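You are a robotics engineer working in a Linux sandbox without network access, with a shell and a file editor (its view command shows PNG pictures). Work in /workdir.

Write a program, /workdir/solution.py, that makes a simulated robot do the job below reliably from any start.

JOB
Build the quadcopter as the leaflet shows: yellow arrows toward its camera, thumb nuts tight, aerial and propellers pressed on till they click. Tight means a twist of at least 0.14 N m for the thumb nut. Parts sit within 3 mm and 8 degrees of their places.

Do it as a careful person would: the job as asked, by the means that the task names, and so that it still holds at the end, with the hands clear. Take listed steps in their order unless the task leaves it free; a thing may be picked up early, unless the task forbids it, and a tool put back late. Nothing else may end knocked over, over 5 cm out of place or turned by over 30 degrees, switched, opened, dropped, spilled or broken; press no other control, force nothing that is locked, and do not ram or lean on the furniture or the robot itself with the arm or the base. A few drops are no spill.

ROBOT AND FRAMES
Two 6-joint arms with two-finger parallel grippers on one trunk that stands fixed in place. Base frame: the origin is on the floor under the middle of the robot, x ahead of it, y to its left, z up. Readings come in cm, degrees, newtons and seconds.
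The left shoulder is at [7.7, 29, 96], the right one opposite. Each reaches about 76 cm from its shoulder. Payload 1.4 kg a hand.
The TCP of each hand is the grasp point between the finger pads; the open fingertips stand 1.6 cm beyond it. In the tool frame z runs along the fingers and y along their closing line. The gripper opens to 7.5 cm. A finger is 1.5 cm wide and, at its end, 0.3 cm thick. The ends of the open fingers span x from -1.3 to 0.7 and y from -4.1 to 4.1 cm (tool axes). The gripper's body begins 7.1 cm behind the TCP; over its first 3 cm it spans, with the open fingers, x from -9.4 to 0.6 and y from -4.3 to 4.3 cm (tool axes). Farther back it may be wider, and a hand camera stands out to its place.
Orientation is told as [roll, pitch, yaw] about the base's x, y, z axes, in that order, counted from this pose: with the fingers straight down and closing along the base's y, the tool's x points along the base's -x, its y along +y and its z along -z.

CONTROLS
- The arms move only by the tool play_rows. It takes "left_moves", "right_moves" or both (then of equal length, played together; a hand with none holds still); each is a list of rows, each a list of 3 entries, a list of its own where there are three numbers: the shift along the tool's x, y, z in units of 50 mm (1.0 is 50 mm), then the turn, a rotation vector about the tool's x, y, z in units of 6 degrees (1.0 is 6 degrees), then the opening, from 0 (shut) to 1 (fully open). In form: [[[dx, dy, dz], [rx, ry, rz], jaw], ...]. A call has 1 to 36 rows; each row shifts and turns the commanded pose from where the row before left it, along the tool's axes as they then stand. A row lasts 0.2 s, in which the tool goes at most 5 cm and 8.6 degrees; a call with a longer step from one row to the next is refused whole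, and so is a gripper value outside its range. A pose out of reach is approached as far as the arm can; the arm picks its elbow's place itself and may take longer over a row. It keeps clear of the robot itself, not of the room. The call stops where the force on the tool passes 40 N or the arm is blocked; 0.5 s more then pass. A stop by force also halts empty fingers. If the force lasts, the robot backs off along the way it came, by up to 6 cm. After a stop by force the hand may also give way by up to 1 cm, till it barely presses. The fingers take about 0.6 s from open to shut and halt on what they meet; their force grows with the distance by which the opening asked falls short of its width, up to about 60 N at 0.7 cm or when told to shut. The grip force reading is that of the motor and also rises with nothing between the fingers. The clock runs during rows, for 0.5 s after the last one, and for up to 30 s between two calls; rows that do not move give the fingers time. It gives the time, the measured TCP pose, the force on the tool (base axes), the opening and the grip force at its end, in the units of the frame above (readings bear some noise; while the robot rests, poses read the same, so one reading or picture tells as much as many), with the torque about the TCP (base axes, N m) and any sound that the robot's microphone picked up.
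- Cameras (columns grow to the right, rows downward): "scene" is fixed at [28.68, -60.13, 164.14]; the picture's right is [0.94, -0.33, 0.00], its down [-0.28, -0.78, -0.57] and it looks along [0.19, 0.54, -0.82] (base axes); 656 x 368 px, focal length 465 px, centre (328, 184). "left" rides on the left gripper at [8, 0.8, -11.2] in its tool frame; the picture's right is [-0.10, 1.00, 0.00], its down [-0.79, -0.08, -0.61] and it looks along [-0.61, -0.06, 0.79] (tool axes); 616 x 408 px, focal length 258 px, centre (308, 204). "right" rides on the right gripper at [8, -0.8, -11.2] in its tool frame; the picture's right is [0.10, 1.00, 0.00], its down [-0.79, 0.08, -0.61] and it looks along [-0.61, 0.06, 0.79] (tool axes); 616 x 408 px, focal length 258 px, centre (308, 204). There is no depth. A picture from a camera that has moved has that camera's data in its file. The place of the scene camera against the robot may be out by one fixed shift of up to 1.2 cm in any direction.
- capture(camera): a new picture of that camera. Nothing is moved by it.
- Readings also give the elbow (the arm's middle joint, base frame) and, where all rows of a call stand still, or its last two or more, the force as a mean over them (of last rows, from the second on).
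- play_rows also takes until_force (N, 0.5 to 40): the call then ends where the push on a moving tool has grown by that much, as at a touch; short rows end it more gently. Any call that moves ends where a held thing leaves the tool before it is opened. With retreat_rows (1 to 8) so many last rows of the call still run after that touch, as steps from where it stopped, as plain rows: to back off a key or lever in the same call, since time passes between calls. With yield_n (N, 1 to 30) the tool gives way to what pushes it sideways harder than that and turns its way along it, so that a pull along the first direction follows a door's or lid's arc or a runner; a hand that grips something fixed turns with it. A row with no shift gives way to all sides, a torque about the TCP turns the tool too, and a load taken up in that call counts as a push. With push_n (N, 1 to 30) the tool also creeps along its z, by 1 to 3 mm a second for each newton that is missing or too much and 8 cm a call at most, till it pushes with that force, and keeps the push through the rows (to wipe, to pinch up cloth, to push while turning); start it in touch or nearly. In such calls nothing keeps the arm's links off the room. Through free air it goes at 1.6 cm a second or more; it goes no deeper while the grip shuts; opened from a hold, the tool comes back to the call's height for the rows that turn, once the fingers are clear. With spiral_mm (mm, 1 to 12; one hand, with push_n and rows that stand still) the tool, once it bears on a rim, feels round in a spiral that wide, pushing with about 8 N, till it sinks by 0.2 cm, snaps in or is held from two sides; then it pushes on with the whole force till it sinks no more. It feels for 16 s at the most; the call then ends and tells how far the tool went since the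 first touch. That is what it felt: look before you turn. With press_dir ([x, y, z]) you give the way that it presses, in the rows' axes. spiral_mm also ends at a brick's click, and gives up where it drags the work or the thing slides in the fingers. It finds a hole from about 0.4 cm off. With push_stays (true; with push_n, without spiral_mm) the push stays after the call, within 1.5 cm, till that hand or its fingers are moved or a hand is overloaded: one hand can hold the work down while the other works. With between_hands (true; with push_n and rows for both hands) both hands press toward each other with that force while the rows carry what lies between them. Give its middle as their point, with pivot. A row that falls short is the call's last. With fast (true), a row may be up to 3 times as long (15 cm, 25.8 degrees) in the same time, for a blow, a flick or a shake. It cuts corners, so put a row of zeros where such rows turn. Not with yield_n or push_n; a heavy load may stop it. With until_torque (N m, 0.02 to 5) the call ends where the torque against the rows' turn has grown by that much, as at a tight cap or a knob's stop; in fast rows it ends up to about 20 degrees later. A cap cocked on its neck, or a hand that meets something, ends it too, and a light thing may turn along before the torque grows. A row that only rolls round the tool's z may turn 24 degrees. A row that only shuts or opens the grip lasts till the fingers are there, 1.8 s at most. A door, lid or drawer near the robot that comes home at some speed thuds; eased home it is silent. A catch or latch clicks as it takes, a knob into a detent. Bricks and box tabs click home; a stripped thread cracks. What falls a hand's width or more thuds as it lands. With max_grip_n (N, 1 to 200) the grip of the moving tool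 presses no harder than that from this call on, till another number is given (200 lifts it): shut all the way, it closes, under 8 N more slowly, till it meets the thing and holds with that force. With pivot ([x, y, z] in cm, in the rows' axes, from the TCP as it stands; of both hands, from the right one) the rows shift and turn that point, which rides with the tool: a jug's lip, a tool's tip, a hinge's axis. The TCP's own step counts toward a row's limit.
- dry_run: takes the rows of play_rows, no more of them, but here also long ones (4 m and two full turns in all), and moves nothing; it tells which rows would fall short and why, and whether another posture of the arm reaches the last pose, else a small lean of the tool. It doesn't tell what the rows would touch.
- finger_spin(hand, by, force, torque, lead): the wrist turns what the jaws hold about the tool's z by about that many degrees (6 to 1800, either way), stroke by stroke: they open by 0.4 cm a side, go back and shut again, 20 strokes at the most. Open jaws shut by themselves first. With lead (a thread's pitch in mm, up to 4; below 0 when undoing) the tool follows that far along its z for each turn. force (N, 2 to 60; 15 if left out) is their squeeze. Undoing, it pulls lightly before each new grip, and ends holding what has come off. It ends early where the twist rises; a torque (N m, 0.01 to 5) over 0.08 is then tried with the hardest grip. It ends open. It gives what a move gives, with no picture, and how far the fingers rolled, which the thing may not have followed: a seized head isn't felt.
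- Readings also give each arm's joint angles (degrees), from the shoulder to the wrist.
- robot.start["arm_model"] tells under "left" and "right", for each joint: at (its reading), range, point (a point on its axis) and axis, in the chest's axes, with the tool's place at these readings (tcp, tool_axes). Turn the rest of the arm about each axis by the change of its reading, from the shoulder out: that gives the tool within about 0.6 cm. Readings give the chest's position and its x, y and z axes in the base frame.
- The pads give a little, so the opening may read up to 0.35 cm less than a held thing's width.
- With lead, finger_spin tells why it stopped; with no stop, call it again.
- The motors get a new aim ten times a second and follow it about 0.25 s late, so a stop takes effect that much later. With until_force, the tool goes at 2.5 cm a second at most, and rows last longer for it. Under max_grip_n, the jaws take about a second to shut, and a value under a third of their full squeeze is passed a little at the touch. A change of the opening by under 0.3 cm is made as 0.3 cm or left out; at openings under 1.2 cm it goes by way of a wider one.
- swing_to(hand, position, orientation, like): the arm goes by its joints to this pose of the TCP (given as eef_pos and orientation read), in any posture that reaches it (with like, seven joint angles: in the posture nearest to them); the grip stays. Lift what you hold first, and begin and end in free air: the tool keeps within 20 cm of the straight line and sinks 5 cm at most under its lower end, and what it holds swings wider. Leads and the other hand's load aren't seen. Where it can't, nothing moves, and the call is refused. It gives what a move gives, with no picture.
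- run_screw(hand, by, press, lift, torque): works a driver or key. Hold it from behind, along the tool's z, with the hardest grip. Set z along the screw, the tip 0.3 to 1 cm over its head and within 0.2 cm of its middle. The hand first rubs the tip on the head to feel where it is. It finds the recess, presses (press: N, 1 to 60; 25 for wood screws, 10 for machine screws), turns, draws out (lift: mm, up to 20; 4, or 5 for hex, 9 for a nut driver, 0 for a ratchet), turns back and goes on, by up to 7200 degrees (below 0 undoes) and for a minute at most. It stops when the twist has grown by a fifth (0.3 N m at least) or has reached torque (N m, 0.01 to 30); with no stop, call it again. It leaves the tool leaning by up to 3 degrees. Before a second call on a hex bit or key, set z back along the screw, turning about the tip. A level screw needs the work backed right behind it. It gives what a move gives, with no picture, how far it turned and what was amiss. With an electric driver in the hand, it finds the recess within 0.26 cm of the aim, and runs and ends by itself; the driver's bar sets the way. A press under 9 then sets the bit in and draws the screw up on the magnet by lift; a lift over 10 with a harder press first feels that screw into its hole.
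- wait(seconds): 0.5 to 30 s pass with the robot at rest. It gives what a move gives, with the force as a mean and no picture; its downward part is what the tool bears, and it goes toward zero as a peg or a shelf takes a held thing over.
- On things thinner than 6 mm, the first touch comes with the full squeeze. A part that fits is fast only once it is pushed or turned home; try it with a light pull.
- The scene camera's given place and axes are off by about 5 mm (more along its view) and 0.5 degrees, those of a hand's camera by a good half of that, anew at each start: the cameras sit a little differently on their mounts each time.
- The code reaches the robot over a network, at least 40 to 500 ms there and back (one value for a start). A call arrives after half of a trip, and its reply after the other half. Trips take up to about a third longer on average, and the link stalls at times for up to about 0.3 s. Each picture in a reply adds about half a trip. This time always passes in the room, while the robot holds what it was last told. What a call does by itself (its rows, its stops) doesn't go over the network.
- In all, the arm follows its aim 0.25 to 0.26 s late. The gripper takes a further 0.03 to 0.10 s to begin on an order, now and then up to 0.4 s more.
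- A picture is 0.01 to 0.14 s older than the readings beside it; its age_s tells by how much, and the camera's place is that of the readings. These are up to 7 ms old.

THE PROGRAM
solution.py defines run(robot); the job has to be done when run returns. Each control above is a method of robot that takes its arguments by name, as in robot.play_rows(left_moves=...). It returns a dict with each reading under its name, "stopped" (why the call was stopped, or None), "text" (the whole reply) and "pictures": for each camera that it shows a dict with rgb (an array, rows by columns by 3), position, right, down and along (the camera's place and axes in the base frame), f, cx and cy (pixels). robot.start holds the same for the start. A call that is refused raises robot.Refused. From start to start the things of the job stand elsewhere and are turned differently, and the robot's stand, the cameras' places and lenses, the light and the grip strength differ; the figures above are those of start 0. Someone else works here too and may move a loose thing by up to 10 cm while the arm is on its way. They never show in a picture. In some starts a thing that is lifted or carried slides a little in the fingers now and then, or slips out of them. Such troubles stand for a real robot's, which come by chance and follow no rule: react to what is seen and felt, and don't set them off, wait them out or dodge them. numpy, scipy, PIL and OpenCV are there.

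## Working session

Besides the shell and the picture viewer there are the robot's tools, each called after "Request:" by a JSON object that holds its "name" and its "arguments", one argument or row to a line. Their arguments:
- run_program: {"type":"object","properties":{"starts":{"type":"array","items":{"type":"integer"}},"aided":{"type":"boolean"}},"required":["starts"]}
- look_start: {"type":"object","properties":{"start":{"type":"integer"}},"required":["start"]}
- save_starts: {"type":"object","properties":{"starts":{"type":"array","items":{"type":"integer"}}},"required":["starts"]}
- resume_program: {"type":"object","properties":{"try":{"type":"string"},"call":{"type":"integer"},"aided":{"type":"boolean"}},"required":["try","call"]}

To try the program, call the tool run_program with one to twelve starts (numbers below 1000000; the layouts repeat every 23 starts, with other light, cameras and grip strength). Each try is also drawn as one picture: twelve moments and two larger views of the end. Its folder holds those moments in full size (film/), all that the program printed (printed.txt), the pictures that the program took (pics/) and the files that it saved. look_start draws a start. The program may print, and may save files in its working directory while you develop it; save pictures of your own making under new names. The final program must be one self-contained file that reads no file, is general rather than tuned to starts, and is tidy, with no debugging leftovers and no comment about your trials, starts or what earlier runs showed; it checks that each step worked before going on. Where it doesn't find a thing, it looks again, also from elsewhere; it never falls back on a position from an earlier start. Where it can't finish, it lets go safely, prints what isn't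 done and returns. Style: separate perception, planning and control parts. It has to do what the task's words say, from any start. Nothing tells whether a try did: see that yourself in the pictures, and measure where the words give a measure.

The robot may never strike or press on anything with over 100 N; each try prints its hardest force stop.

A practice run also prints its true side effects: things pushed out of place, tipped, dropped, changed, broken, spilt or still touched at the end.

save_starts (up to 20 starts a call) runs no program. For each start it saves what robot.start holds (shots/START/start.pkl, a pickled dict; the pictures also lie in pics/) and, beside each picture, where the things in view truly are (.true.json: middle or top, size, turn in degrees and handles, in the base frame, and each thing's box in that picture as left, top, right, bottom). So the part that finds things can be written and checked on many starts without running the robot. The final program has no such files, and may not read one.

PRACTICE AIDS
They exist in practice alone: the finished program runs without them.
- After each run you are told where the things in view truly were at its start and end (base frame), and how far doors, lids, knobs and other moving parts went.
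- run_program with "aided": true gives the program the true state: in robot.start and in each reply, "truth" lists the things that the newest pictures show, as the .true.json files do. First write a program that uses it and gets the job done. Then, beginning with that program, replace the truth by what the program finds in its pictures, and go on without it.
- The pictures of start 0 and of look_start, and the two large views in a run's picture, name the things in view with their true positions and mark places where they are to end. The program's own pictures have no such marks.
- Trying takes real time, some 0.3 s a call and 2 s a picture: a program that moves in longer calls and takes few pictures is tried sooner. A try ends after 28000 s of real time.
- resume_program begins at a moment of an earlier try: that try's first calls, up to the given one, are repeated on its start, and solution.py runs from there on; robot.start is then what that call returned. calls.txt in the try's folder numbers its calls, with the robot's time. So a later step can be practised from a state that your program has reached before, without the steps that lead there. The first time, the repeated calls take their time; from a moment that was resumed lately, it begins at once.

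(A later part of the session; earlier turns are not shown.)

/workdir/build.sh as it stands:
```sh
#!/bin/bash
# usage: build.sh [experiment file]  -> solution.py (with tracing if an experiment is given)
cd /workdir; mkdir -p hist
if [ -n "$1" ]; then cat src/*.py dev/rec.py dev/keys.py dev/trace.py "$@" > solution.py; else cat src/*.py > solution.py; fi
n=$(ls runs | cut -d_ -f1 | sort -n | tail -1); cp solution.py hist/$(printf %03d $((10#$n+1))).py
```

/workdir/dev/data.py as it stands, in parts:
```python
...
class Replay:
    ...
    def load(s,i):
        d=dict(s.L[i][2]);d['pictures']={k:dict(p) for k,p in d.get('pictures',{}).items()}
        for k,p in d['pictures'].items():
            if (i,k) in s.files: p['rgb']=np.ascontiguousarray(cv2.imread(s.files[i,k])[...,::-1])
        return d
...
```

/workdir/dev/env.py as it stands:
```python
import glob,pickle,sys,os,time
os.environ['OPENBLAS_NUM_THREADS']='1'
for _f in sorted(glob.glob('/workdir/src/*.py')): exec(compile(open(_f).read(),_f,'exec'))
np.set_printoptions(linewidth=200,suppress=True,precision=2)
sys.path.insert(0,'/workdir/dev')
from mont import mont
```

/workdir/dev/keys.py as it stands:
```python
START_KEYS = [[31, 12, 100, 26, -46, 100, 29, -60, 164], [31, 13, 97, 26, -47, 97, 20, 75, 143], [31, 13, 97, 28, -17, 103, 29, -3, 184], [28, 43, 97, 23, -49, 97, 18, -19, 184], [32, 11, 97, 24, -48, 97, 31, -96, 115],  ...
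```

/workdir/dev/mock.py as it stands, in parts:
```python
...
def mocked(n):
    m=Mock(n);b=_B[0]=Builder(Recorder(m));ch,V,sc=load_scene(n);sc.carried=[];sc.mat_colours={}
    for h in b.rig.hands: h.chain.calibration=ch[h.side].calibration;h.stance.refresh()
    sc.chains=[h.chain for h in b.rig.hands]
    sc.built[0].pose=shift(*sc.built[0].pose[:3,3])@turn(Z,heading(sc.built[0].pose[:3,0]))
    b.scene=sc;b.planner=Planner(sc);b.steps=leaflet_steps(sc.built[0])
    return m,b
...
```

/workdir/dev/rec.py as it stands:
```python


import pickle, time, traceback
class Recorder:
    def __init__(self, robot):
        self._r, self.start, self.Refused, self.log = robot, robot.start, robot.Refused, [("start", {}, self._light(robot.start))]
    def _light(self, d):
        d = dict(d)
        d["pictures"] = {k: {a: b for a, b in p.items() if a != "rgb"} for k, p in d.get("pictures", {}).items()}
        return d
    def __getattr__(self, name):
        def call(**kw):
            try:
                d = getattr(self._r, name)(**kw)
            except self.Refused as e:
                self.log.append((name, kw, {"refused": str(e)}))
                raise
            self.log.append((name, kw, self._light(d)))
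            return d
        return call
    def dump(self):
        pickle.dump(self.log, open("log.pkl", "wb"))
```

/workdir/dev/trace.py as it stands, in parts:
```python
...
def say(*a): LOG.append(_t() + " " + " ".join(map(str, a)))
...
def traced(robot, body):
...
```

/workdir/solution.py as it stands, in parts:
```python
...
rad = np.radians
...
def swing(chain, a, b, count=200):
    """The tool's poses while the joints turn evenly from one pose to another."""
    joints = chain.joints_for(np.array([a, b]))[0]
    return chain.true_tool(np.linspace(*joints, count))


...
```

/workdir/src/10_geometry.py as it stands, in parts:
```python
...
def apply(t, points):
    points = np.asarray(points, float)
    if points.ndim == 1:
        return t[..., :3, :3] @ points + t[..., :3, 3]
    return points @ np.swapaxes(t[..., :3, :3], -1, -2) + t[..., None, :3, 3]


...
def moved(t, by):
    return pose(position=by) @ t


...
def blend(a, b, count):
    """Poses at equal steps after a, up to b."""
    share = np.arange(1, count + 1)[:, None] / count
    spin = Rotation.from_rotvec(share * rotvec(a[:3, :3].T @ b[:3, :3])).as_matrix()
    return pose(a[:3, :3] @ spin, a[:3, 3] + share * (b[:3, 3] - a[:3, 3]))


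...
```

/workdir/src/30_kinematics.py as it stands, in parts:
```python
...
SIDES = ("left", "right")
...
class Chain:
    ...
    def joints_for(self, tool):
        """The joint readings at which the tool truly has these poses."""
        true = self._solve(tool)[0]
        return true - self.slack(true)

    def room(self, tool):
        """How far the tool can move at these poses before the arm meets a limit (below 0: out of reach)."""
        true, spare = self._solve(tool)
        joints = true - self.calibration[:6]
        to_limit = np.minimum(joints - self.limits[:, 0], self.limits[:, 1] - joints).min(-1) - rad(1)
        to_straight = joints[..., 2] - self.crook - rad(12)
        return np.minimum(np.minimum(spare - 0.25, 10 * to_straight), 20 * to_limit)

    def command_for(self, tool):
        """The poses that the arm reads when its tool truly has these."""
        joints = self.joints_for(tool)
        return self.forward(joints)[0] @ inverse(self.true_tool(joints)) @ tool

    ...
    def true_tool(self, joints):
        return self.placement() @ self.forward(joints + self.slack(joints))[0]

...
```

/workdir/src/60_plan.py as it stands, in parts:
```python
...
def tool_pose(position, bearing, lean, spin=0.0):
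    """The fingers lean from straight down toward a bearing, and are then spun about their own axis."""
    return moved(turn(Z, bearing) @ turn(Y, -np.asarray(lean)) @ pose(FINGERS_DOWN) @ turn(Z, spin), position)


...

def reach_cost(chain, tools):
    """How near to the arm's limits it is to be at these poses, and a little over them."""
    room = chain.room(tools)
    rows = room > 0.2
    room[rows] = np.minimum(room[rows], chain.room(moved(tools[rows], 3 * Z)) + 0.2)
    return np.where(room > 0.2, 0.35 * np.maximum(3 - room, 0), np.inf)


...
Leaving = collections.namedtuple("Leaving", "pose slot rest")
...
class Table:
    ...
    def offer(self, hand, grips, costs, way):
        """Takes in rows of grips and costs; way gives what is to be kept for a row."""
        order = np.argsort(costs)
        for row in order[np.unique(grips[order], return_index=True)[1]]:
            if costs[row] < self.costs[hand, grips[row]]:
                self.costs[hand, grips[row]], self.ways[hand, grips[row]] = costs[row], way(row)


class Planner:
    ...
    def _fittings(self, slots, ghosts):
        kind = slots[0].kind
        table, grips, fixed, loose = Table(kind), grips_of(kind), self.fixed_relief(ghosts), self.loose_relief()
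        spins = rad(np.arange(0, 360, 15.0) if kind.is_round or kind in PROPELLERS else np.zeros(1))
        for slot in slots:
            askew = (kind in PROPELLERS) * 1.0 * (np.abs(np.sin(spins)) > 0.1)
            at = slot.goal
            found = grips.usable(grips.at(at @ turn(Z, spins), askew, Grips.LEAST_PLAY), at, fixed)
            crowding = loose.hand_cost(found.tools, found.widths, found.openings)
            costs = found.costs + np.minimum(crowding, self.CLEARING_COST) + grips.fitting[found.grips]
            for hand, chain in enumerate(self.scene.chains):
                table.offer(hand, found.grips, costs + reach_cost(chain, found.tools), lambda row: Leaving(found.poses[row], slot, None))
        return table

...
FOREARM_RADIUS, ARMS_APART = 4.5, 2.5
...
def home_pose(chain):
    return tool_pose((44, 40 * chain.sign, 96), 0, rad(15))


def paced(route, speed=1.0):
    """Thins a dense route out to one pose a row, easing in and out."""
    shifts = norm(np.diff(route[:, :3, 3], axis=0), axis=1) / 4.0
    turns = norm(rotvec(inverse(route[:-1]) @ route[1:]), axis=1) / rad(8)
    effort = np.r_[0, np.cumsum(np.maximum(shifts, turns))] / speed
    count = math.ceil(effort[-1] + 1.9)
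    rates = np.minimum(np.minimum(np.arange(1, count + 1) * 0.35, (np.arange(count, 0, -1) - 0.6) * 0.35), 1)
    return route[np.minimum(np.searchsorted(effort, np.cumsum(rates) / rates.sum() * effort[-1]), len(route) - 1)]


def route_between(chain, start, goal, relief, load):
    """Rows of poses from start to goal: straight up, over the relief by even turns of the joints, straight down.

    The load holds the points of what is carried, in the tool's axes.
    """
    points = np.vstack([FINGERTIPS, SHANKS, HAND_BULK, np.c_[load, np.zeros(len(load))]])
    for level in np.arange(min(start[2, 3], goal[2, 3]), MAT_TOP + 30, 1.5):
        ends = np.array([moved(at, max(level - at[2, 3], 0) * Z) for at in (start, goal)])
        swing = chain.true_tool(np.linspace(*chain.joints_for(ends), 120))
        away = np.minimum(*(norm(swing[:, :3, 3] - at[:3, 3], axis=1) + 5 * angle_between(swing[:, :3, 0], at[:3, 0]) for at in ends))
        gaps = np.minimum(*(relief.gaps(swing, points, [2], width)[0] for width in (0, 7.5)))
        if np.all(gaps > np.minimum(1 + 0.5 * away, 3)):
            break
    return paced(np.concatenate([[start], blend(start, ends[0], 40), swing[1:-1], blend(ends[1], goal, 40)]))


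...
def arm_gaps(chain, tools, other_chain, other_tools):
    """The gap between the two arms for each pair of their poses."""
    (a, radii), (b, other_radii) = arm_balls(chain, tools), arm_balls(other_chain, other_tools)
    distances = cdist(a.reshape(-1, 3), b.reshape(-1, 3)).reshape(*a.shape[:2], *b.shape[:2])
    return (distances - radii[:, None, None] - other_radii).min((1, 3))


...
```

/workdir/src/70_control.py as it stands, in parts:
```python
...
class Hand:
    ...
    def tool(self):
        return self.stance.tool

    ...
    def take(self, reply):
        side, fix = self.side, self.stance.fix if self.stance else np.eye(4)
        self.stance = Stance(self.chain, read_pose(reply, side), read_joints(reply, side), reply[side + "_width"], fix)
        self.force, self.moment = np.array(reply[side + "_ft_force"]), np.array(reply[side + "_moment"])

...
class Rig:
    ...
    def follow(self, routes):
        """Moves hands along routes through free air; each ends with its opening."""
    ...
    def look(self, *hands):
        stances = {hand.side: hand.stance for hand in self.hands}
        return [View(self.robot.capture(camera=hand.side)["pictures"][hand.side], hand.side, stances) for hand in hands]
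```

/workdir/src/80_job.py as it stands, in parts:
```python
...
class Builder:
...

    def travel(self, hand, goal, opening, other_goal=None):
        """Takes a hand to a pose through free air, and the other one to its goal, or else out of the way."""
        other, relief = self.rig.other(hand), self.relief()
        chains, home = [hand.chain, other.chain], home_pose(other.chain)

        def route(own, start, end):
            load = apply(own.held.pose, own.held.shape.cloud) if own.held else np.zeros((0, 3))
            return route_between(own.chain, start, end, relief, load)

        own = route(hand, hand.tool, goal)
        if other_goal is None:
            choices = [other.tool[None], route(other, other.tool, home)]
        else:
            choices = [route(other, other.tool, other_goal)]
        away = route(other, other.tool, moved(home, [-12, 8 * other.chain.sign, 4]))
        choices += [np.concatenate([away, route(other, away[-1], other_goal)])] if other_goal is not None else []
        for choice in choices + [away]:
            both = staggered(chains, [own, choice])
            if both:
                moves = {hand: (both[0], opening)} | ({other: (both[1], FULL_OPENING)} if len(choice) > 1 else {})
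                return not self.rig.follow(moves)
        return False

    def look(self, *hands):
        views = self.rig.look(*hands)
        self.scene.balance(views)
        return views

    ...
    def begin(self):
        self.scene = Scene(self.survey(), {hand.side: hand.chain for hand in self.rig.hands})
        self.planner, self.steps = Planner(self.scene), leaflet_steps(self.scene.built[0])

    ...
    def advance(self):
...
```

```bash
cd /workdir; cat dev/data.py; cat /tmp/m1.py /tmp/p.py /tmp/q.py /tmp/a.py; ls /tmp/*.pkl | head -40
```

```text
def mkstance(chain,d,pic=None):
    k=chain.side
    return Stance(chain,lens_pose(pic)@inverse(chain.mount) if pic is not None else read_pose(d,k),read_joints(d,k),d[k+'_width'])
def mkview(ch,side,pic,d,other=None):
    st={k:mkstance(ch[k],d if k==side or other is None else other,pic if k==side else None) for k in SIDES if k==side or other is not None or k+'_eef_pos' in d}
    v=View(pic,side,st);set_mat(v);return v
def set_mat(v):
    g=np.stack(np.meshgrid(np.arange(38,70,1.),np.arange(-35,38,1.),[75.]),-1).reshape(-1,3)
    uv,z=v.project(g);ok=v.covers(uv)&(z>1);uv=uv[ok].astype(int);uv=uv[v.clear_of_hand()[uv[:,1],uv[:,0]]>0]
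    if len(uv)>50: v.mat_colour=np.median(v.rgb[uv[:,1],uv[:,0]],0).astype(np.float32)
def load_views(s,extra=True):
    st,out=pickle.load(open(f'/workdir/runs/005_start{s}/cal.pkl','rb'))
    ch={k:Chain(st,k) for k in SIDES};cal=pickle.load(open(f'/workdir/runs/005_start{s}/calib.pkl','rb'))
    for k in SIDES: ch[k].calibration=np.r_[cal[k],np.zeros(6)]
    V=[mkview(ch,o['side'],o['pic'],o['d']) for o in out]
    if s==0 and extra:
        last=None
        for d in pickle.load(open('/workdir/runs/004_start0/log.pkl','rb'))[2:]:
            if 'clock' in d: last=d
            else:
                for k,p in d['pictures'].items(): V.append(mkview(ch,k,p,last))
        for o in pickle.load(open('/workdir/runs/006_start0/x.pkl','rb'))[1]: V.append(mkview(ch,o['side'],o['pic'],o['d']))
    return st,ch,V
def section(view,o,a,b,ra,rb,k=50,gamma=0.7):
    """warp picture on the plane o+s*a+t*b"""
    s=np.arange(ra[0],ra[1],1/k);t=np.arange(rb[1],rb[0],-1/k)
    P=np.asarray(o)+s[None,:,None]*a+t[:,None,None]*b;uv,_=view.project(P)
    im=cv2.remap(view.rgb[...,::-1].copy(),uv[...,0].astype(np.float32),uv[...,1].astype(np.float32),cv2.INTER_CUBIC)
    im=(255*(im/255.)**gamma).astype(np.uint8)
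    for x in range(math.ceil(ra[0]),math.ceil(ra[1])):
        for y in range(math.ceil(rb[0]),math.ceil(rb[1])):
            cv2.drawMarker(im,(int((x-ra[0])*k),int((rb[1]-y)*k)),(255,0,255) if x and y else (0,255,0),cv2.MARKER_CROSS,5)
    return im
def best_views(V,p,d,n=1,w=1.0):
    sc=[]
    for i,v in enumerate(V):
        uv,z=v.project(np.asarray(p,float));r=v.eye-p
        ok=v.covers(uv,35) and z>0 and (uv[1]<125 or abs(uv[0]-308)>200 or (abs(uv[0]-308)>130 and uv[1]<170))
        sc.append(-1e9 if not ok else -np.log(z)-w*2*angle_between(r,d))
    return [V[i] for i in np.argsort(sc)[::-1][:n]]
def overlay(view,bodies,show,size=460,gamma=0.75,pad=1.05,draw=True,box=None):
    """zoomed crop round show[0] with the outlines of show"""
    stage=Stage(view,bodies);show=[b for b in show] or stage.fingers
    uv,_=view.project(apply(show[0].seen_at(view),show[0].shape.corners))
    c=(uv.min(0)+uv.max(0))/2;h=min(np.ptp(uv,axis=0).max()/2*pad+3,300)
    if box is not None: c,h=np.array(box[:2],float),box[2]
    k=size/2/h;M=np.array([[k,0,size/2-k*c[0]],[0,k,size/2-k*c[1]]])
    im=cv2.warpAffine(view.rgb[...,::-1].copy(),M,(size,size),flags=cv2.INTER_CUBIC);im=(255*(im/255.)**gamma).astype(np.uint8)
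    for b in show if draw else []:
        o=Outline(stage,b,2)
        if not len(o.rows): continue
        _,g,t=o.misses(0.8)
        for p,n,tt in zip(o.pixels@M[:,:2].T+M[:,2],o.across,t):
            d=np.array([-n[1],n[0]])*min(k*.5,3);cv2.line(im,tuple(((p-d)*16).astype(int)),tuple(((p+d)*16).astype(int)),(0,255,0) if tt>.4 else (255,0,255),1,cv2.LINE_AA,4)
    return im
class Replay:
    """returns the logged replies in order"""
    class Refused(Exception): pass
    def __init__(s,folder):
        s.folder=folder;s.L=pickle.load(open(f'{folder}/log.pkl','rb'));s.i=0;s.files={}
        for k in SIDES:
            fs=sorted(glob.glob(f'{folder}/pics/*_{k}.png'),key=lambda f:int(os.path.basename(f).split('_')[0]))
            calls=[i for i,(n,kw,d) in enumerate(s.L) if k in d.get('pictures',{})]
            if len(fs)!=len(calls): print('pictures',len(fs),'calls',len(calls))
            s.files.update({(i,k):f for i,f in zip(calls,fs)})
        s.start=s.load(0)
    def load(s,i):
        d=dict(s.L[i][2]);d['pictures']={k:dict(p) for k,p in d.get('pictures',{}).items()}
        for k,p in d['pictures'].items():
            if (i,k) in s.files: p['rgb']=np.ascontiguousarray(cv2.imread(s.files[i,k])[...,::-1])
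        return d
    def __getattr__(s,name):
        if name.startswith('_'): raise AttributeError(name)
        def call(**kw):
            s.i+=1
            assert s.L[s.i][0]==name,(s.i,name,s.L[s.i][0])
            return s.load(s.i)
        return call
def survey_views(folder):
    r=Replay(folder);rig=Rig(r);V=[]
    for k in range(12):
        d=r.play_rows()
        for h in rig.hands.values(): h.take(d)
        V+=[rig.look(side) for side in SIDES]
    return r,{k:h.chain for k,h in rig.hands.items()},V
TRUTH_NAME={'motor arm':('orange motor arm','blue motor arm'),'satellite aerial':('aerial',),'propeller':('green propeller','white propeller')}
def truth_of(r):
    T={}
    for n,k,d in r.L:
        for t in d.get('truth',[]): T[(t['name'],*np.round(np.array(t['centre'])/1.5))]=t
    return list(T.values())
def report(scene,r):
    T=truth_of(r);out=[];G=shift(54.5+5*(scene.mat.pose[0,3]>57.5),5*round((scene.mat.pose[1,3]-2)/5)+2,75)@inverse(scene.mat.pose)
    for k in LOOSE_KINDS:
        B=[b for b in scene.loose if b.kind is k];line=f'{k.name[:4]}'
        c=[t for t in T if k.name in TRUTH_NAME.get(t['name'],(t['name'],))]
        D=[min([norm(np.array(t['centre'])-apply(G,b.middle)) for t in c],default=9) for b in B]
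        if B: line+=' %d/%d'%(100*min(scene.scores[b][0] for b in B),100*(scene.scores[B[0]][1]+[0])[0])
        line+=''.join(' E%.1f'%d for d in D if d>.3 and (d<2 or 'prop' not in k.name))
        out.append(line+(' MISSING' if len(B)<k.count else ''))
    return [' | '.join(out)]
def draw_bodies(view,bodies,show,scale=1):
    im=cv2.resize(view.rgb[...,::-1].copy(),None,fx=scale,fy=scale,interpolation=cv2.INTER_CUBIC);st=Stage(view,bodies)
    for b in show:
        o=Outline(st,b,2)
        if not len(o.rows): continue
        for p,t in zip(o.pixels,o.misses(.8)[2]): cv2.circle(im,tuple((((p+.5)*scale-.5)*16).astype(int)),10,(0,255,0) if t>.4 else (255,0,255),-1,cv2.LINE_AA,4)
    return im
KINDS={k.name:k for k in LOOSE_KINDS+[BASE]}
def load_scene(s):
    ch,V,sc=pickle.load(open(f'/tmp/sv{s}.pkl','rb'))
    for b in sc.bodies:
        b.failures=0
        if b.kind: b.kind=KINDS[b.kind.name];b.shape=b.kind.shape
    return ch,V,sc
exec(open('/workdir/dev/mock.py').read())
m,b=mocked(int(sys.argv[1]));t=time.time()
b.survey();print('survey',m.clock)
for _ in range(int(sys.argv[2])):
    if not b.open_steps() or not b.advance(): break
print('\n'.join(l for l in LOG if len(sys.argv)>3 or 'MOVE' in l or 'travel' in l and 'False' in l));print(m.clock,time.time()-t,m.worst)
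exec(open('/workdir/dev/env.py').read());exec(open('/workdir/dev/data.py').read())
verbose='-v' in sys.argv
f=lambda T:'(%.0f,%.0f,%.1f) L%.0f b%.0f'%(*T[:3,3],np.degrees(np.arctan2(-T[2,0],-T[2,2])),np.degrees(heading(np.cross(T[:3,1],Z))))
for s in [int(a) for a in sys.argv[1:] if a!='-v']:
    ch,V,sc=load_scene(s);del V
    sc.base.pose=shift(*sc.base.pose[:2,3],MAT_TOP+1.68)@turn(Z,heading(sc.base.pose[:3,0]))
    pl=Planner(sc);t0=time.time();line=[];steps=leaflet_steps();N=0;worst=0
    while steps:
        slots=steps[0];n=0;name=slots[0].kind.name[-6:]
        while slots:
            t=time.time();m=pl.next_move(steps) if n<22 else None;n+=1;N+=1
            if m is None:
                sl=min(slots,key=lambda s:s.pose[0,3]);b=[b for b in sc.loose if b.kind is sl.kind];
                print('   fail',s,n,sl.name,[x.middle for x in b],'pick',[float(round(pl._takings([x],x.kind,pl.fixed_relief()).costs.min(),1)) for x in b],'goal',pl._fittings([sl],[]).costs.min())
                slots.remove(sl)
                b=b[0];sc.loose.remove(b);b.pose=sc.base.pose@sl.pose;sc.built.append(b);continue
            part,L=m.taking.part,m.leaving
            if verbose:print('%-16s %-5s w%.1f %-28s -> %-28s %-28s cost %.1f  %.1fs'%(part.kind.name,m.side,m.width,f(m.taking.pose@m.grip),f(L.pose@m.grip),L.slot.name if L.slot else '',m.cost,time.time()-t))
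            sc.loose.remove(part)
            if L.slot: slots.remove(L.slot);sc.built.append(part);part.pose=L.pose;worst=max(worst,m.cost)
            else: sc.loose.append(Body(part.shape,L.rest,kind=part.kind))
        line.append(f'{name} {n}');steps.pop(0)
    print(s,'%.0fs'%(time.time()-t0),N,' | '.join(line),'worst %.1f'%worst,flush=True)
exec(open('/workdir/dev/env.py').read());exec(open('/workdir/dev/data.py').read())
f=lambda T:'(%.0f,%.0f,%.1f) L%.0f b%.0f'%(*T[:3,3],np.degrees(np.arctan2(-T[2,0],-T[2,2])),np.degrees(heading(np.cross(T[:3,1],Z))))
def SP(c,T):
    j,sp=c._solve(T);return np.where(np.abs(j[:,5])<rad(115),sp,-99)
for s in map(int,sys.argv[1:]):
    ch,V,sc=load_scene(s);del V
    sc.base.pose=shift(*sc.base.pose[:2,3],MAT_TOP+1.68)@turn(Z,heading(sc.base.pose[:3,0]))
    pl=Planner(sc);fx=pl.fixed_relief()
    for b in sc.loose:
        c=pl._takings([b],b.kind,fx,Relief([])).costs.min()
        if c>4.5:
            g=grips_of(b.kind);o=g.usable(g.loosely(b.pose),b.pose,fx);o2=g.usable(g.loosely(b.pose),b.pose,Relief([]))
            best=lambda o:'%.1f %s'%max([(SP(c,o.tools).max(),f(o.tools[SP(c,o.tools).argmax()])) for c in sc.chains]) if len(o.tools) else None
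            print(s,b.kind.name,b.middle,'yaw %.0f tilt %.0f'%(np.degrees(heading(b.pose[:3,0])),np.degrees(np.arccos(b.pose[2,2]))),'base',sc.base.pose[:2,3],'cost %.1f'%c,len(o.tools),best(o),len(o2.tools),best(o2))
exec(open('/workdir/dev/env.py').read());exec(open('/workdir/dev/data.py').read())
for s in map(int,sys.argv[1:]):
    r,ch,V=survey_views(glob.glob(f'runs/00[89]_start{s}')[0]);t=time.time()
    sc=Scene(V,ch);print(s,'%.1fs'%(time.time()-t),offset(sc.mat.pose@turn(Z,np.pi),sc.base.pose)[:2],'\n'.join(report(sc,r)))
    pickle.dump((ch,V,sc),open(f'/tmp/sv{s}.pkl','wb'))
/tmp/C.pkl
/tmp/S.pkl
/tmp/cal0.pkl
/tmp/log.pkl
/tmp/sv0.pkl
/tmp/sv1.pkl
/tmp/sv10.pkl
/tmp/sv11.pkl
/tmp/sv12.pkl
/tmp/sv13.pkl
/tmp/sv14.pkl
/tmp/sv15.pkl
/tmp/sv16.pkl
/tmp/sv17.pkl
/tmp/sv18.pkl
/tmp/sv19.pkl
/tmp/sv2.pkl
/tmp/sv20.pkl
/tmp/sv21.pkl
/tmp/sv22.pkl
/tmp/sv3.pkl
/tmp/sv4.pkl
/tmp/sv5.pkl
/tmp/sv6.pkl
/tmp/sv7.pkl
/tmp/sv8.pkl
/tmp/sv9.pkl
```

```bash
cd /workdir; python3 - <<'E'
import re
s=open('dev/data.py').read()
s=s.replace("""    ch,V,sc=pickle.load(open(f'/tmp/sv{s}.pkl','rb'))
    for b in sc.bodies:""","""    ch,V,sc=pickle.load(open(f'/tmp/sv{s}.pkl','rb'))
    sc.carried=[];sc.mat_colours={}
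    if hasattr(sc,'base') and not getattr(sc,'built',None): sc.built=[sc.base]
    for b in sc.bodies:""")
s=s.replace("""        for h in rig.hands.values(): h.take(d)
        V+=[rig.look(side) for side in SIDES]
    return r,{k:h.chain for k,h in rig.hands.items()},V""","""        for h in rig.hands: h.take(d)
        V+=rig.look(*rig.hands)
    return r,{h.side:h.chain for h in rig.hands},V""")
open('dev/data.py','w').write(s)
E
python3 /tmp/m1.py 0 3 v 2>&1 | tail -70
```

```text
   3.7 #1     travel left True [-0.2 -0.  -0.1  0.   0.  -0. ] other (54.0,-24.0,92.0) L15 b0
   6.3 #4     travel left True [-0.2 -0.1 -0.1  0.   0.  -0. ] other (42.0,-24.0,88.0) L-10 b-0
   9.5 #7     travel left True [-0.2 -0.1 -0.1  0.   0.  -0. ] other (36.0,0.0,92.0) L15 b0
  14.7 #10     travel left True [-0.1 -0.1 -0.1  0.   0.  -0. ] other (48.0,0.0,92.0) L0 b120
  19.3 #13     travel left True [-0.1 -0.  -0.1  0.   0.  -0. ] other (54.0,-8.0,92.0) L0 b120
  22.5 #16     travel left True [-0.3  0.  -0.1  0.   0.  -0. ] other (60.0,-24.0,92.0) L0 b120
  25.7 #19     travel left True [-0.2  0.  -0.1  0.   0.  -0. ] other (60.0,-40.0,92.0) L22 b71
  28.3 #22     travel left True [-0.2 -0.  -0.   0.   0.  -0. ] other (54.0,-48.0,88.0) L11 b74
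  31.5 #25     travel left True [-0.1  0.1 -0.1  0.  -0.  -0. ] other (48.0,-48.0,88.0) L0 b90
  36.9 #28     travel left True [-0.2  0.2 -0.1  0.  -0.  -0. ] other (36.0,-48.0,88.0) L30 b30
  41.5 #31     travel left True [-0.2  0.1 -0.1  0.   0.  -0. ] other (42.0,-32.0,88.0) L11 b-74
  44.7 #34     travel left True [-0.3  0.  -0.1  0.   0.  -0. ] other (60.0,-32.0,92.0) L30 b-30
  44.7 #36 MOVE thumb nut right (49.1,-4.6,77.0) L-1 b-77 -> (38.7,0.3,76.9) L-0 b24 spot cost 5.0
  48.1 #37     travel right True [-0.1  0.   0.   0.   0.  -0. ] other (60.0,24.0,92.0) L-0 b-120
  48.1 #38     refit thumb nut 0.50 [0. 0. 0. 0. 0. 0.]
  49.9 #39       glide [  0.1  -0.  -22.   -0.   -0.    0. ] miss [-2.2 -0.3 -4.9 -0.2  0.5 -0. ] F [0 0 0] 
  49.9 #40     refit thumb nut 0.50 [0. 0. 0. 0. 0. 0.]
  51.2 #41       glide [ 2.2  0.3 -3.1  0.2 -0.5  0. ] miss [-0.7 -1.4 -2.4 -0.1  0.2  0.1] F [0 0 0] 
  52.3 #42       glide [ 0.7  1.4  2.4  0.1 -0.2 -0.1] miss [ 1.8  1.6  4.9  0.3 -0.4 -0.1] F [0 0 0] 
  53.4 #43       glide [-1.8 -1.6 -4.9 -0.3  0.4  0.1] miss [-0.2 -1.2 -1.4 -0.2  0.   0. ] F [0 0 0] 
  55.8 #45       glide [ 0.  0. 30. -0.  0. -0.] miss [ 0.9  0.7  2.5  0.2 -0.2 -0. ] F [0 0 0] 
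  55.8 #46   taken True w 2.00/2.10 [ 1.2  0.  -1.4  0.   0.2  0. ]
  60.6 #47     travel right True [-0.1 -0.  -0.   0.   0.  -0. ] other (60.0,24.0,92.0) L-0 b-120
  62.3 #48       glide [  0.1   0.  -25.   -0.   -0.    0. ] miss [-0.5  0.  -0.6 -0.   0.1 -0. ] F [0 0 0] 
  63.4 #49       glide [ 0.5 -0.  -3.6  0.  -0.1  0. ] miss [-0.  -0.3 -0.3 -0.   0.   0. ] F [0 0 0] 
  66.0 #51       glide [ 0.  0. 30. -0.  0. -0.] miss [ 0.4  0.3  1.1  0.1 -0.  -0. ] F [0 0 0] 
  66.0 #52     refit thumb nut 0.50 [0. 0. 0. 0. 0. 0.]
  66.0 #52 MOVE controller deck right (58.6,-10.1,78.6) L50 b-4 -> (53.9,13.8,78.5) L50 b25 spot cost 8.6
  69.9 #53     travel right True [-0.1  0.2 -0.   0.   0.   0. ] other (60.0,24.0,92.0) L-0 b-120
  69.9 #54     refit controller deck 0.50 [0. 0. 0. 0. 0. 0.]
  71.7 #55       glide [  0.1  -0.2 -22.   -0.   -0.   -0. ] miss [-0.2  0.3 -0.2  0.   0.  -0. ] F [0 0 0] 
  71.7 #56     refit controller deck 0.50 [0. 0. 0. 0. 0. 0.]
  73.2 #57       glide [ 0.2 -0.3 -7.8 -0.  -0.   0. ] miss [-0.1  0.2 -0.2  0.   0.   0.1] F [0 0 0] 
  75.6 #59       glide [ 0.  0. 30. -0. -0.  0.] miss [ 0.2  0.6  0.6  0.1 -0.   0.1] F [0 0 0] 
  75.6 #60   taken True w 1.42/1.52 [-0.2  0.   0.   0.  -0.  -0. ]
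  80.6 #61     travel right True [-0.2  0.2 -0.   0.   0.   0. ] other (44.0,40.0,96.0) L15 b-0
  82.3 #62       glide [  0.2  -0.2 -25.   -0.   -0.   -0. ] miss [-0.4  0.3 -0.1  0.   0.  -0. ] F [0 0 0] 
  83.4 #63       glide [ 0.4 -0.3 -4.1 -0.  -0.   0. ] miss [-0.1  0.  -0.1  0.   0.   0.1] F [0 0 0] 
  86.0 #65       glide [ 0.  0. 30.  0.  0.  0.] miss [-0.2  0.3  0.3  0.1  0.   0. ] F [0 0 0] 
  86.0 #66     refit controller deck 0.50 [0. 0. 0. 0. 0. 0.]
  86.0 #66 MOVE blue motor arm left (53.4,41.1,77.5) L36 b-78 -> (59.6,-2.6,77.4) L35 b-45 rear left blue motor arm cost 3.0
  89.9 #67     travel left True [-0.2 -0.1 -0.   0.   0.  -0. ] other (53.9,13.8,81.6) L50 b25
  89.9 #68     refit blue motor arm 0.50 [0. 0. 0. 0. 0. 0.]
  91.7 #69       glide [  0.2   0.1 -22.   -0.   -0.    0. ] miss [-2.  -0.3 -4.8 -0.2  0.4 -0. ] F [0 0 0] 
  91.7 #70     refit blue motor arm 0.50 [0. 0. 0. 0. 0. 0.]
  93.0 #71       glide [ 2.   0.3 -3.2  0.2 -0.4  0. ] miss [-1.1 -1.6 -2.3 -0.1  0.3  0. ] F [0 0 0] 
  94.1 #72       glide [ 1.1  1.6  2.3  0.1 -0.3 -0. ] miss [ 1.8  1.6  4.5  0.3 -0.5 -0.1] F [0 0 0] 
  95.2 #73       glide [-1.8 -1.6 -4.5 -0.3  0.5  0.1] miss [-0.4 -1.3 -1.  -0.2  0.1  0. ] F [0 0 0] 
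  97.6 #75       glide [ 0.  0. 30. -0.  0. -0.] miss [ 0.9  0.2  2.3  0.1 -0.2 -0. ] F [0 0 0] 
  97.6 #76   taken True w 1.46/1.56 [ 0.3  0.  -1.6  0.   0.2  0. ]
 102.2 #77     travel left True [-0.3  0.2 -0.1  0.   0.  -0. ] other (42.1,-1.8,82.4) L35 b79
 103.5 #78       glide [ 0.3 -0.2 -9.9 -0.  -0.   0. ] miss [-0.2 -0.   0.6  0.  -0.1 -0. ] F [0 0 0] 
 103.5 #80     measure [0.5] [0. 0. 0. 0. 0. 0.] fix [0. 0. 0. 0. 0. 0.] [0. 0. 0. 0. 0. 0.]
 105.3 #81       glide [ 0.2  0.  -8.1 -0.   0.1  0. ] miss [-0.2  0.2  0.3 -0.  -0.  -0. ] F [0 0 0] 
 105.3 #83     measure [0.5] [0. 0. 0. 0. 0. 0.] fix [0. 0. 0. 0. 0. 0.] [0. 0. 0. 0. 0. 0.]
 106.9 #84       glide [ 0.2 -0.2 -2.3  0.   0.   0. ] miss [-0.2  0.2  0.1  0.1 -0.   0. ] F [0 0 0] 
 108.2 #85       glide [ 0.2 -0.2 -3.1 -0.1  0.  -0. ] miss [-0.2  0.2  0.  -0.   0.  -0.1] F [0 0 0] 
 109.5 #86       glide [ 0.2 -0.2 -3.   0.  -0.   0.1] miss [-0.4  0.  -0.   0.  -0.   0. ] F [0 0 0] 
 110.8 #87       glide [ 0.4 -0.  -3.  -0.   0.  -0. ] miss [-0.2  0.3  0.  -0.  -0.  -0.1] F [0 0 0] 
 110.8 #89     measure [0.5] [0. 0. 0. 0. 0. 0.] fix [0. 0. 0. 0. 0. 0.] [0. 0. 0. 0. 0. 0.]
 110.8 #89   engaged True
 113.0 #90       glide [  0.2  -0.3 -12.    0.    0.    0.1] miss [-0.4  0.   0.   0.  -0.   0. ] F [0 0 0] 
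 114.7 #91       glide [  0.4  -0.  -12.   -0.    0.   -0. ] miss [-0.4  0.3 -0.5  0.   0.  -0.1] F [0 0 0] 
 116.4 #92       glide [  0.4  -0.3 -12.   -0.   -0.    0.1] miss [-0.5  0.1 -0.6  0.1  0.   0. ] F [0 0 0] 
 117.7 #93       glide [ 0.5 -0.1 -3.5 -0.1 -0.  -0. ] miss [-0.3  0.4 -0.5  0.   0.  -0.1] F [0 0 0] 
 117.7 #93   lowered True [-0.3  0.5 -1.5  0.   0.  -0.1]
 120.3 #95       glide [ 0.  0. 30. -0. -0.  0.] miss [ 0.1  0.3  0.6  0.  -0.1 -0.1] F [0 0 0] 
 120.3 #97     measure [0.5] [ 0.  0.  0. -0. -0. -0.] fix [0. 0. 0. 0. 0. 0.] [0. 0. 0. 0. 0. 0.]
 120.3 #97 FITTED rear left blue motor arm True [-0.3  0.5 -1.5  0.   0.  -0.1]
120.75000000000001 9.093224287033081 [('left', 98, -0.7), ('left', 98, -1.1), ('left', 98, -1.4), ('left', 98, -1.9), ('left', 98, -2.1), ('left', 98, -2.1), ('left', 98, -2.1), ('left', 98, -2.1), ('left', 98, -2.1), ('left', 102, -2.1), ('left', 102, -2.1), ('left', 102, -1.7), ('left', 104, -0.9), ('left', 104, -0.7), ('left', 104, -0.7)]
```

```bash
cd /workdir; python3 - <<'E'
s=open('src/30_kinematics.py').read()
s=s.replace('''    def command_for(self, tool):''','''    def reachable(self, tools):
        """These poses, with those out of reach replaced by what the joints' limits allow."""
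        joints = np.clip(self.joints_for(tools), *(self.limits + rad([1.5, -1.5])).T)
        joints[:, 2] = np.maximum(joints[:, 2], self.crook + rad(12))
        return np.where(self.room(tools)[:, None, None] < 0, self.true_tool(joints), tools)

    def command_for(self, tool):''')
open('src/30_kinematics.py','w').write(s)
s=open('src/60_plan.py').read()
s=s.replace('''        swing = chain.true_tool(np.linspace(*chain.joints_for(ends), 120))
''','''        swing = chain.true_tool(np.linspace(*chain.joints_for(chain.reachable(ends)), 120))
''')
s=s.replace('''    return paced(np.concatenate([[start], blend(start, ends[0], 40), swing[1:-1], blend(ends[1], goal, 40)]))''',
'''    rise, descent = chain.reachable(blend(start, ends[0], 40)), chain.reachable(blend(ends[1], goal, 40))
    return paced(np.concatenate([[start], rise, swing[1:-1], descent]))''')
open('src/60_plan.py','w').write(s)
E
for s in 0 1 2; do python3 /tmp/m1.py $s 6 2>&1 | tail -8; done
```

```text
survey 45.2
  44.7 #36 MOVE thumb nut right (49.1,-4.6,77.0) L-1 b-77 -> (38.7,0.3,76.9) L-0 b24 spot cost 5.0
  66.0 #52 MOVE controller deck right (58.6,-10.1,78.6) L50 b-4 -> (53.9,13.8,78.5) L50 b25 spot cost 8.6
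  86.0 #66 MOVE blue motor arm left (53.4,41.1,77.5) L36 b-78 -> (59.6,-2.6,77.4) L35 b-45 rear left blue motor arm cost 3.0
 122.7 #97 MOVE blue motor arm left (36.8,38.6,76.8) L64 b-40 -> (59.2,7.4,77.6) L55 b45 rear right blue motor arm cost 7.5
 160.2 #126 MOVE orange motor arm left (46.6,33.5,77.0) L11 b90 -> (48.5,8.4,77.5) L20 b-45 front right orange motor arm cost 1.8
 194.8 #155 MOVE orange motor arm left (60.3,32.1,79.7) L34 b60 -> (37.8,-7.3,79.6) L28 b-17 spot cost 7.5
216.25000000000009 11.743366718292236 [('left', 103, -0.6), ('left', 103, -0.8), ('left', 103, -1.0), ('left', 103, -1.3), ('left', 103, -1.6), ('left', 103, -1.8), ('left', 106, -1.0), ('left', 106, -0.7), ('left', 106, -0.7), ('left', 141, -0.6), ('left', 141, -0.7), ('left', 141, -0.8), ('left', 141, -0.8)]
survey 45.4
  44.9 #36 MOVE spacer left (46.3,5.5,77.3) L5 b22 -> (39.4,0.4,77.2) L5 b-80 spot cost 4.2
  68.8 #52 MOVE orange motor arm left (61.0,10.4,77.1) L41 b34 -> (49.4,2.3,77.7) L50 b-45 front right orange motor arm cost 3.5
 102.4 #81 MOVE power board right (67.3,-11.0,77.1) L45 b34 -> (54.8,9.8,77.0) L45 b26 spot cost 11.8
 123.9 #97 MOVE blue motor arm left (54.3,34.3,77.4) L41 b-90 -> (59.0,-7.3,77.3) L40 b-45 rear left blue motor arm cost 2.7
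 161.6 #126 MOVE blue motor arm left (40.7,33.2,77.7) L10 b-97 -> (44.0,11.6,77.1) L18 b-18 spot cost 8.1
 182.2 #140 MOVE blue motor arm right (41.3,12.5,76.9) L53 b-18 -> (59.7,1.8,77.8) L45 b45 rear right blue motor arm cost 3.7
215.05000000000004 11.161680698394775 [('left', 142, -0.6), ('left', 142, -0.8), ('left', 142, -1.1), ('left', 142, -1.4), ('left', 142, -1.7), ('left', 142, -2.1), ('left', 145, -1.1), ('left', 145, -0.9), ('left', 145, -0.8), ('left', 147, -0.6), ('left', 147, -0.6)]
  44.7 #36 MOVE blue motor arm left (40.0,33.6,77.3) L51 b-77 -> (60.2,-7.5,77.2) L50 b-44 rear left blue motor arm cost 3.2
  79.7 #68 MOVE blue motor arm left (55.2,31.5,77.7) L19 b84 -> (44.0,6.8,77.2) L12 b-138 spot cost 7.5
 106.7 #83 MOVE blue motor arm right (41.1,4.3,76.9) L53 b42 -> (59.9,2.5,77.8) L45 b46 rear right blue motor arm cost 3.2
 140.6 #114 MOVE orange motor arm left (49.0,38.9,77.5) L30 b84 -> (49.9,2.6,77.4) L30 b-44 front right orange motor arm cost 2.3
 174.8 #143 MOVE orange motor arm left (61.7,11.3,79.6) L42 b34 -> (37.0,-18.9,79.4) L43 b-45 spot cost 8.7
 195.0 #157 MOVE orange motor arm right (42.1,-20.8,76.9) L2 b-15 -> (49.3,-8.4,77.6) L10 b46 front left orange motor arm cost 2.4
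 195.0 #157     travel right False [116.5  84.   36.2  18.1 -32.   12.6] other (37.0,-18.8,82.4) L43 b-45
226.90000000000006 11.077571392059326 []
```

```bash
cd /workdir; cat > /tmp/d1.py <<'E'
exec(open('/workdir/dev/mock.py').read())
m,b=mocked(2);print(b.rig.hands[0].chain.foot,b.rig.hands[0].chain.lengths)
_st=staggered
def staggered(chains,routes):
    r=_st(chains,routes)
    if r is None:
        g=arm_gaps(chains[0],routes[0],chains[1],routes[1]);print(m.clock,chains[0].side,_f(routes[0][0]),_f(routes[0][-1]),'|',_f(routes[1][0]),_f(routes[1][-1]));
        if m.clock>190: print(np.round(g[::2,::2]).astype(int))
    return r
for _ in range(6): b.advance()
E
python3 /tmp/d1.py
```

```text
[ 5.99 29.99 96.  ] (np.float64(2.0032428244443707), np.float64(26.399253900172873), np.float64(25.218800561332674), np.float64(7.402843914805231))
62.75000000000001 right (52.3,-19.7,84.4) L38 b-10 (41.1,4.3,79.9) L53 b42 | (44.0,6.9,80.3) L12 b-138 (44.0,6.9,80.3) L12 b-138
151.04999999999998 right (53.5,-12.6,84.3) L31 b3 (42.1,-20.8,79.9) L2 b-15 | (37.0,-18.8,82.4) L43 b-45 (37.0,-18.8,82.4) L43 b-45
151.04999999999998 right (53.5,-12.6,84.3) L31 b3 (42.1,-20.8,79.9) L2 b-15 | (37.0,-18.8,83.9) L43 b-45 (44.0,40.0,96.0) L15 b0
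151.04999999999998 right (53.5,-12.6,84.3) L31 b3 (42.1,-20.8,79.9) L2 b-15 | (37.0,-18.8,83.8) L43 b-45 (32.0,48.0,100.0) L15 b0
```

```bash
cd /workdir; python3 - <<'E'
s=open('src/80_job.py').read()
a=s.index('    def travel(self');b=s.index('    def look(self')
s=s[:a]+'''    def travel(self, hand, goal, opening, other_goal=None):
        """Takes a hand to a pose through free air, and the other one to its goal, or else out of the way."""
        other, relief = self.rig.other(hand), self.relief()

        def route(own, start, end):
            load = apply(own.held.pose, own.held.shape.cloud) if own.held else np.zeros((0, 3))
            return start[None] if start is end else route_between(own.chain, start, end, relief, load)

        if other_goal is None:
            roomy = arm_gaps(hand.chain, route(hand, hand.tool, goal), other.chain, other.tool[None]).min() > 3 * ARMS_APART
            other_goal = other.tool if roomy else home_pose(other.chain)
        for by_way_of in ([], [(hand.tool, aside_pose(other.chain))], [(aside_pose(hand.chain), aside_pose(other.chain))]):
            stops = [(hand.tool, other.tool), *by_way_of, (goal, other_goal)]
            legs = [staggered([hand.chain, other.chain], [route(hand, a[0], b[0]), route(other, a[1], b[1])])
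                    for a, b in zip(stops, stops[1:])]
            if all(legs):
                own, others = map(np.concatenate, zip(*legs))
                moves = {hand: (own, opening)} | ({other: (others, FULL_OPENING)} if np.ptp(others, axis=0).any() else {})
                return not self.rig.follow(moves)
        return False

'''+s[b:]
open('src/80_job.py','w').write(s)
s=open('src/60_plan.py').read()
s=s.replace('''def paced(route''','''def aside_pose(chain):
    return tool_pose((30, 48 * chain.sign, 100), 0, rad(15))


def paced(route''')
s=s.replace('''def reach_cost(chain, tools):
    """How near to the arm's limits it is to be at these poses, and a little over them."""
    room = chain.room(tools)
    rows = room > 0.2
    room[rows] = np.minimum(room[rows], chain.room(moved(tools[rows], 3 * Z)) + 0.2)''','''def reach_cost(chain, tools, rise=3.0):
    """How near to the arm's limits it is to be at these poses, and so far over them."""
    room = chain.room(tools)
    rows = room > 0.2
    room[rows] = np.minimum(room[rows], chain.room(moved(tools[rows], rise * Z)) + 0.2)''')
s=s.replace('''                table.offer(hand, found.grips, costs + reach_cost(chain, found.tools), lambda row: Leaving(found.poses[row], slot, None))''','''                table.offer(hand, found.grips, costs + reach_cost(chain, found.tools, slot.entry + 1.2),
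                            lambda row: Leaving(found.poses[row], slot, None))''')
open('src/60_plan.py','w').write(s)
E
for s in 0 1 2; do python3 /tmp/m1.py $s 6 2>&1 | tail -8; done
```

```text
survey 45.2
  44.7 #36 MOVE thumb nut right (49.1,-4.6,77.0) L-1 b-77 -> (38.7,0.3,76.9) L-0 b24 spot cost 4.9
  66.0 #52 MOVE controller deck right (58.6,-10.1,78.6) L50 b-4 -> (53.9,13.8,78.5) L50 b25 spot cost 8.6
  86.0 #66 MOVE blue motor arm left (37.2,38.7,77.1) L49 b-64 -> (59.4,-2.4,77.9) L40 b-45 rear left blue motor arm cost 3.6
 121.8 #99 MOVE blue motor arm left (54.0,38.7,77.6) L21 b-78 -> (43.5,-10.5,77.0) L28 b-14 spot cost 8.4
 142.7 #113 MOVE blue motor arm right (40.8,-9.8,76.8) L58 b-14 -> (59.3,7.4,77.7) L50 b45 rear right blue motor arm cost 4.1
 174.8 #142 MOVE orange motor arm left (46.6,33.5,77.0) L11 b90 -> (48.5,8.4,77.5) L20 b-45 front right orange motor arm cost 1.8
209.85000000000005 11.204761505126953 []
survey 45.4
  44.9 #36 MOVE spacer left (46.3,5.5,77.3) L5 b22 -> (39.4,0.4,77.2) L5 b-80 spot cost 4.2
  68.8 #52 MOVE orange motor arm left (61.0,10.4,77.1) L41 b34 -> (49.4,2.3,77.7) L50 b-45 front right orange motor arm cost 3.5
 102.4 #81 MOVE power board right (67.3,-11.0,77.1) L45 b34 -> (54.8,9.8,77.0) L45 b26 spot cost 11.9
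 123.5 #97 MOVE blue motor arm left (54.3,34.3,77.3) L46 b-90 -> (59.0,-7.3,77.3) L45 b-45 rear left blue motor arm cost 3.4
 157.0 #126 MOVE blue motor arm left (40.7,33.2,77.7) L10 b-97 -> (44.0,11.6,77.1) L18 b-18 spot cost 8.2
 177.2 #140 MOVE blue motor arm right (41.3,12.5,76.9) L53 b-18 -> (59.7,1.8,77.8) L45 b45 rear right blue motor arm cost 3.7
210.25000000000003 10.55585503578186 []
survey 45.2
  44.7 #36 MOVE blue motor arm left (40.0,33.6,77.3) L51 b-77 -> (60.2,-7.5,77.2) L50 b-44 rear left blue motor arm cost 3.3
  79.7 #68 MOVE blue motor arm left (55.2,31.5,77.7) L19 b84 -> (44.0,6.8,77.2) L12 b-138 spot cost 7.6
 106.7 #83 MOVE blue motor arm right (41.1,4.3,76.9) L53 b42 -> (59.9,2.5,77.8) L45 b46 rear right blue motor arm cost 3.2
 140.6 #114 MOVE orange motor arm left (49.0,38.9,77.5) L30 b84 -> (49.9,2.6,77.4) L30 b-44 front right orange motor arm cost 2.3
 175.4 #143 MOVE orange motor arm left (61.7,11.3,79.6) L42 b34 -> (37.0,-18.9,79.4) L43 b-45 spot cost 8.7
 195.6 #157 MOVE orange motor arm right (42.1,-20.8,76.9) L2 b-15 -> (49.3,-8.4,77.6) L10 b46 front left orange motor arm cost 2.4
228.40000000000006 11.103962182998657 []
```

```bash
cd /workdir; cat > dev/x_arms.py <<'E'
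def run(robot):
    def body(b):
        b.begin()
        for _ in range(5):
            if not b.advance(): say("no move"); break
    traced(robot, body)
E
./build.sh dev/x_arms.py; python3 -c "
import ast;ast.parse(open('solution.py').read())"
```

```text
(no output)
```

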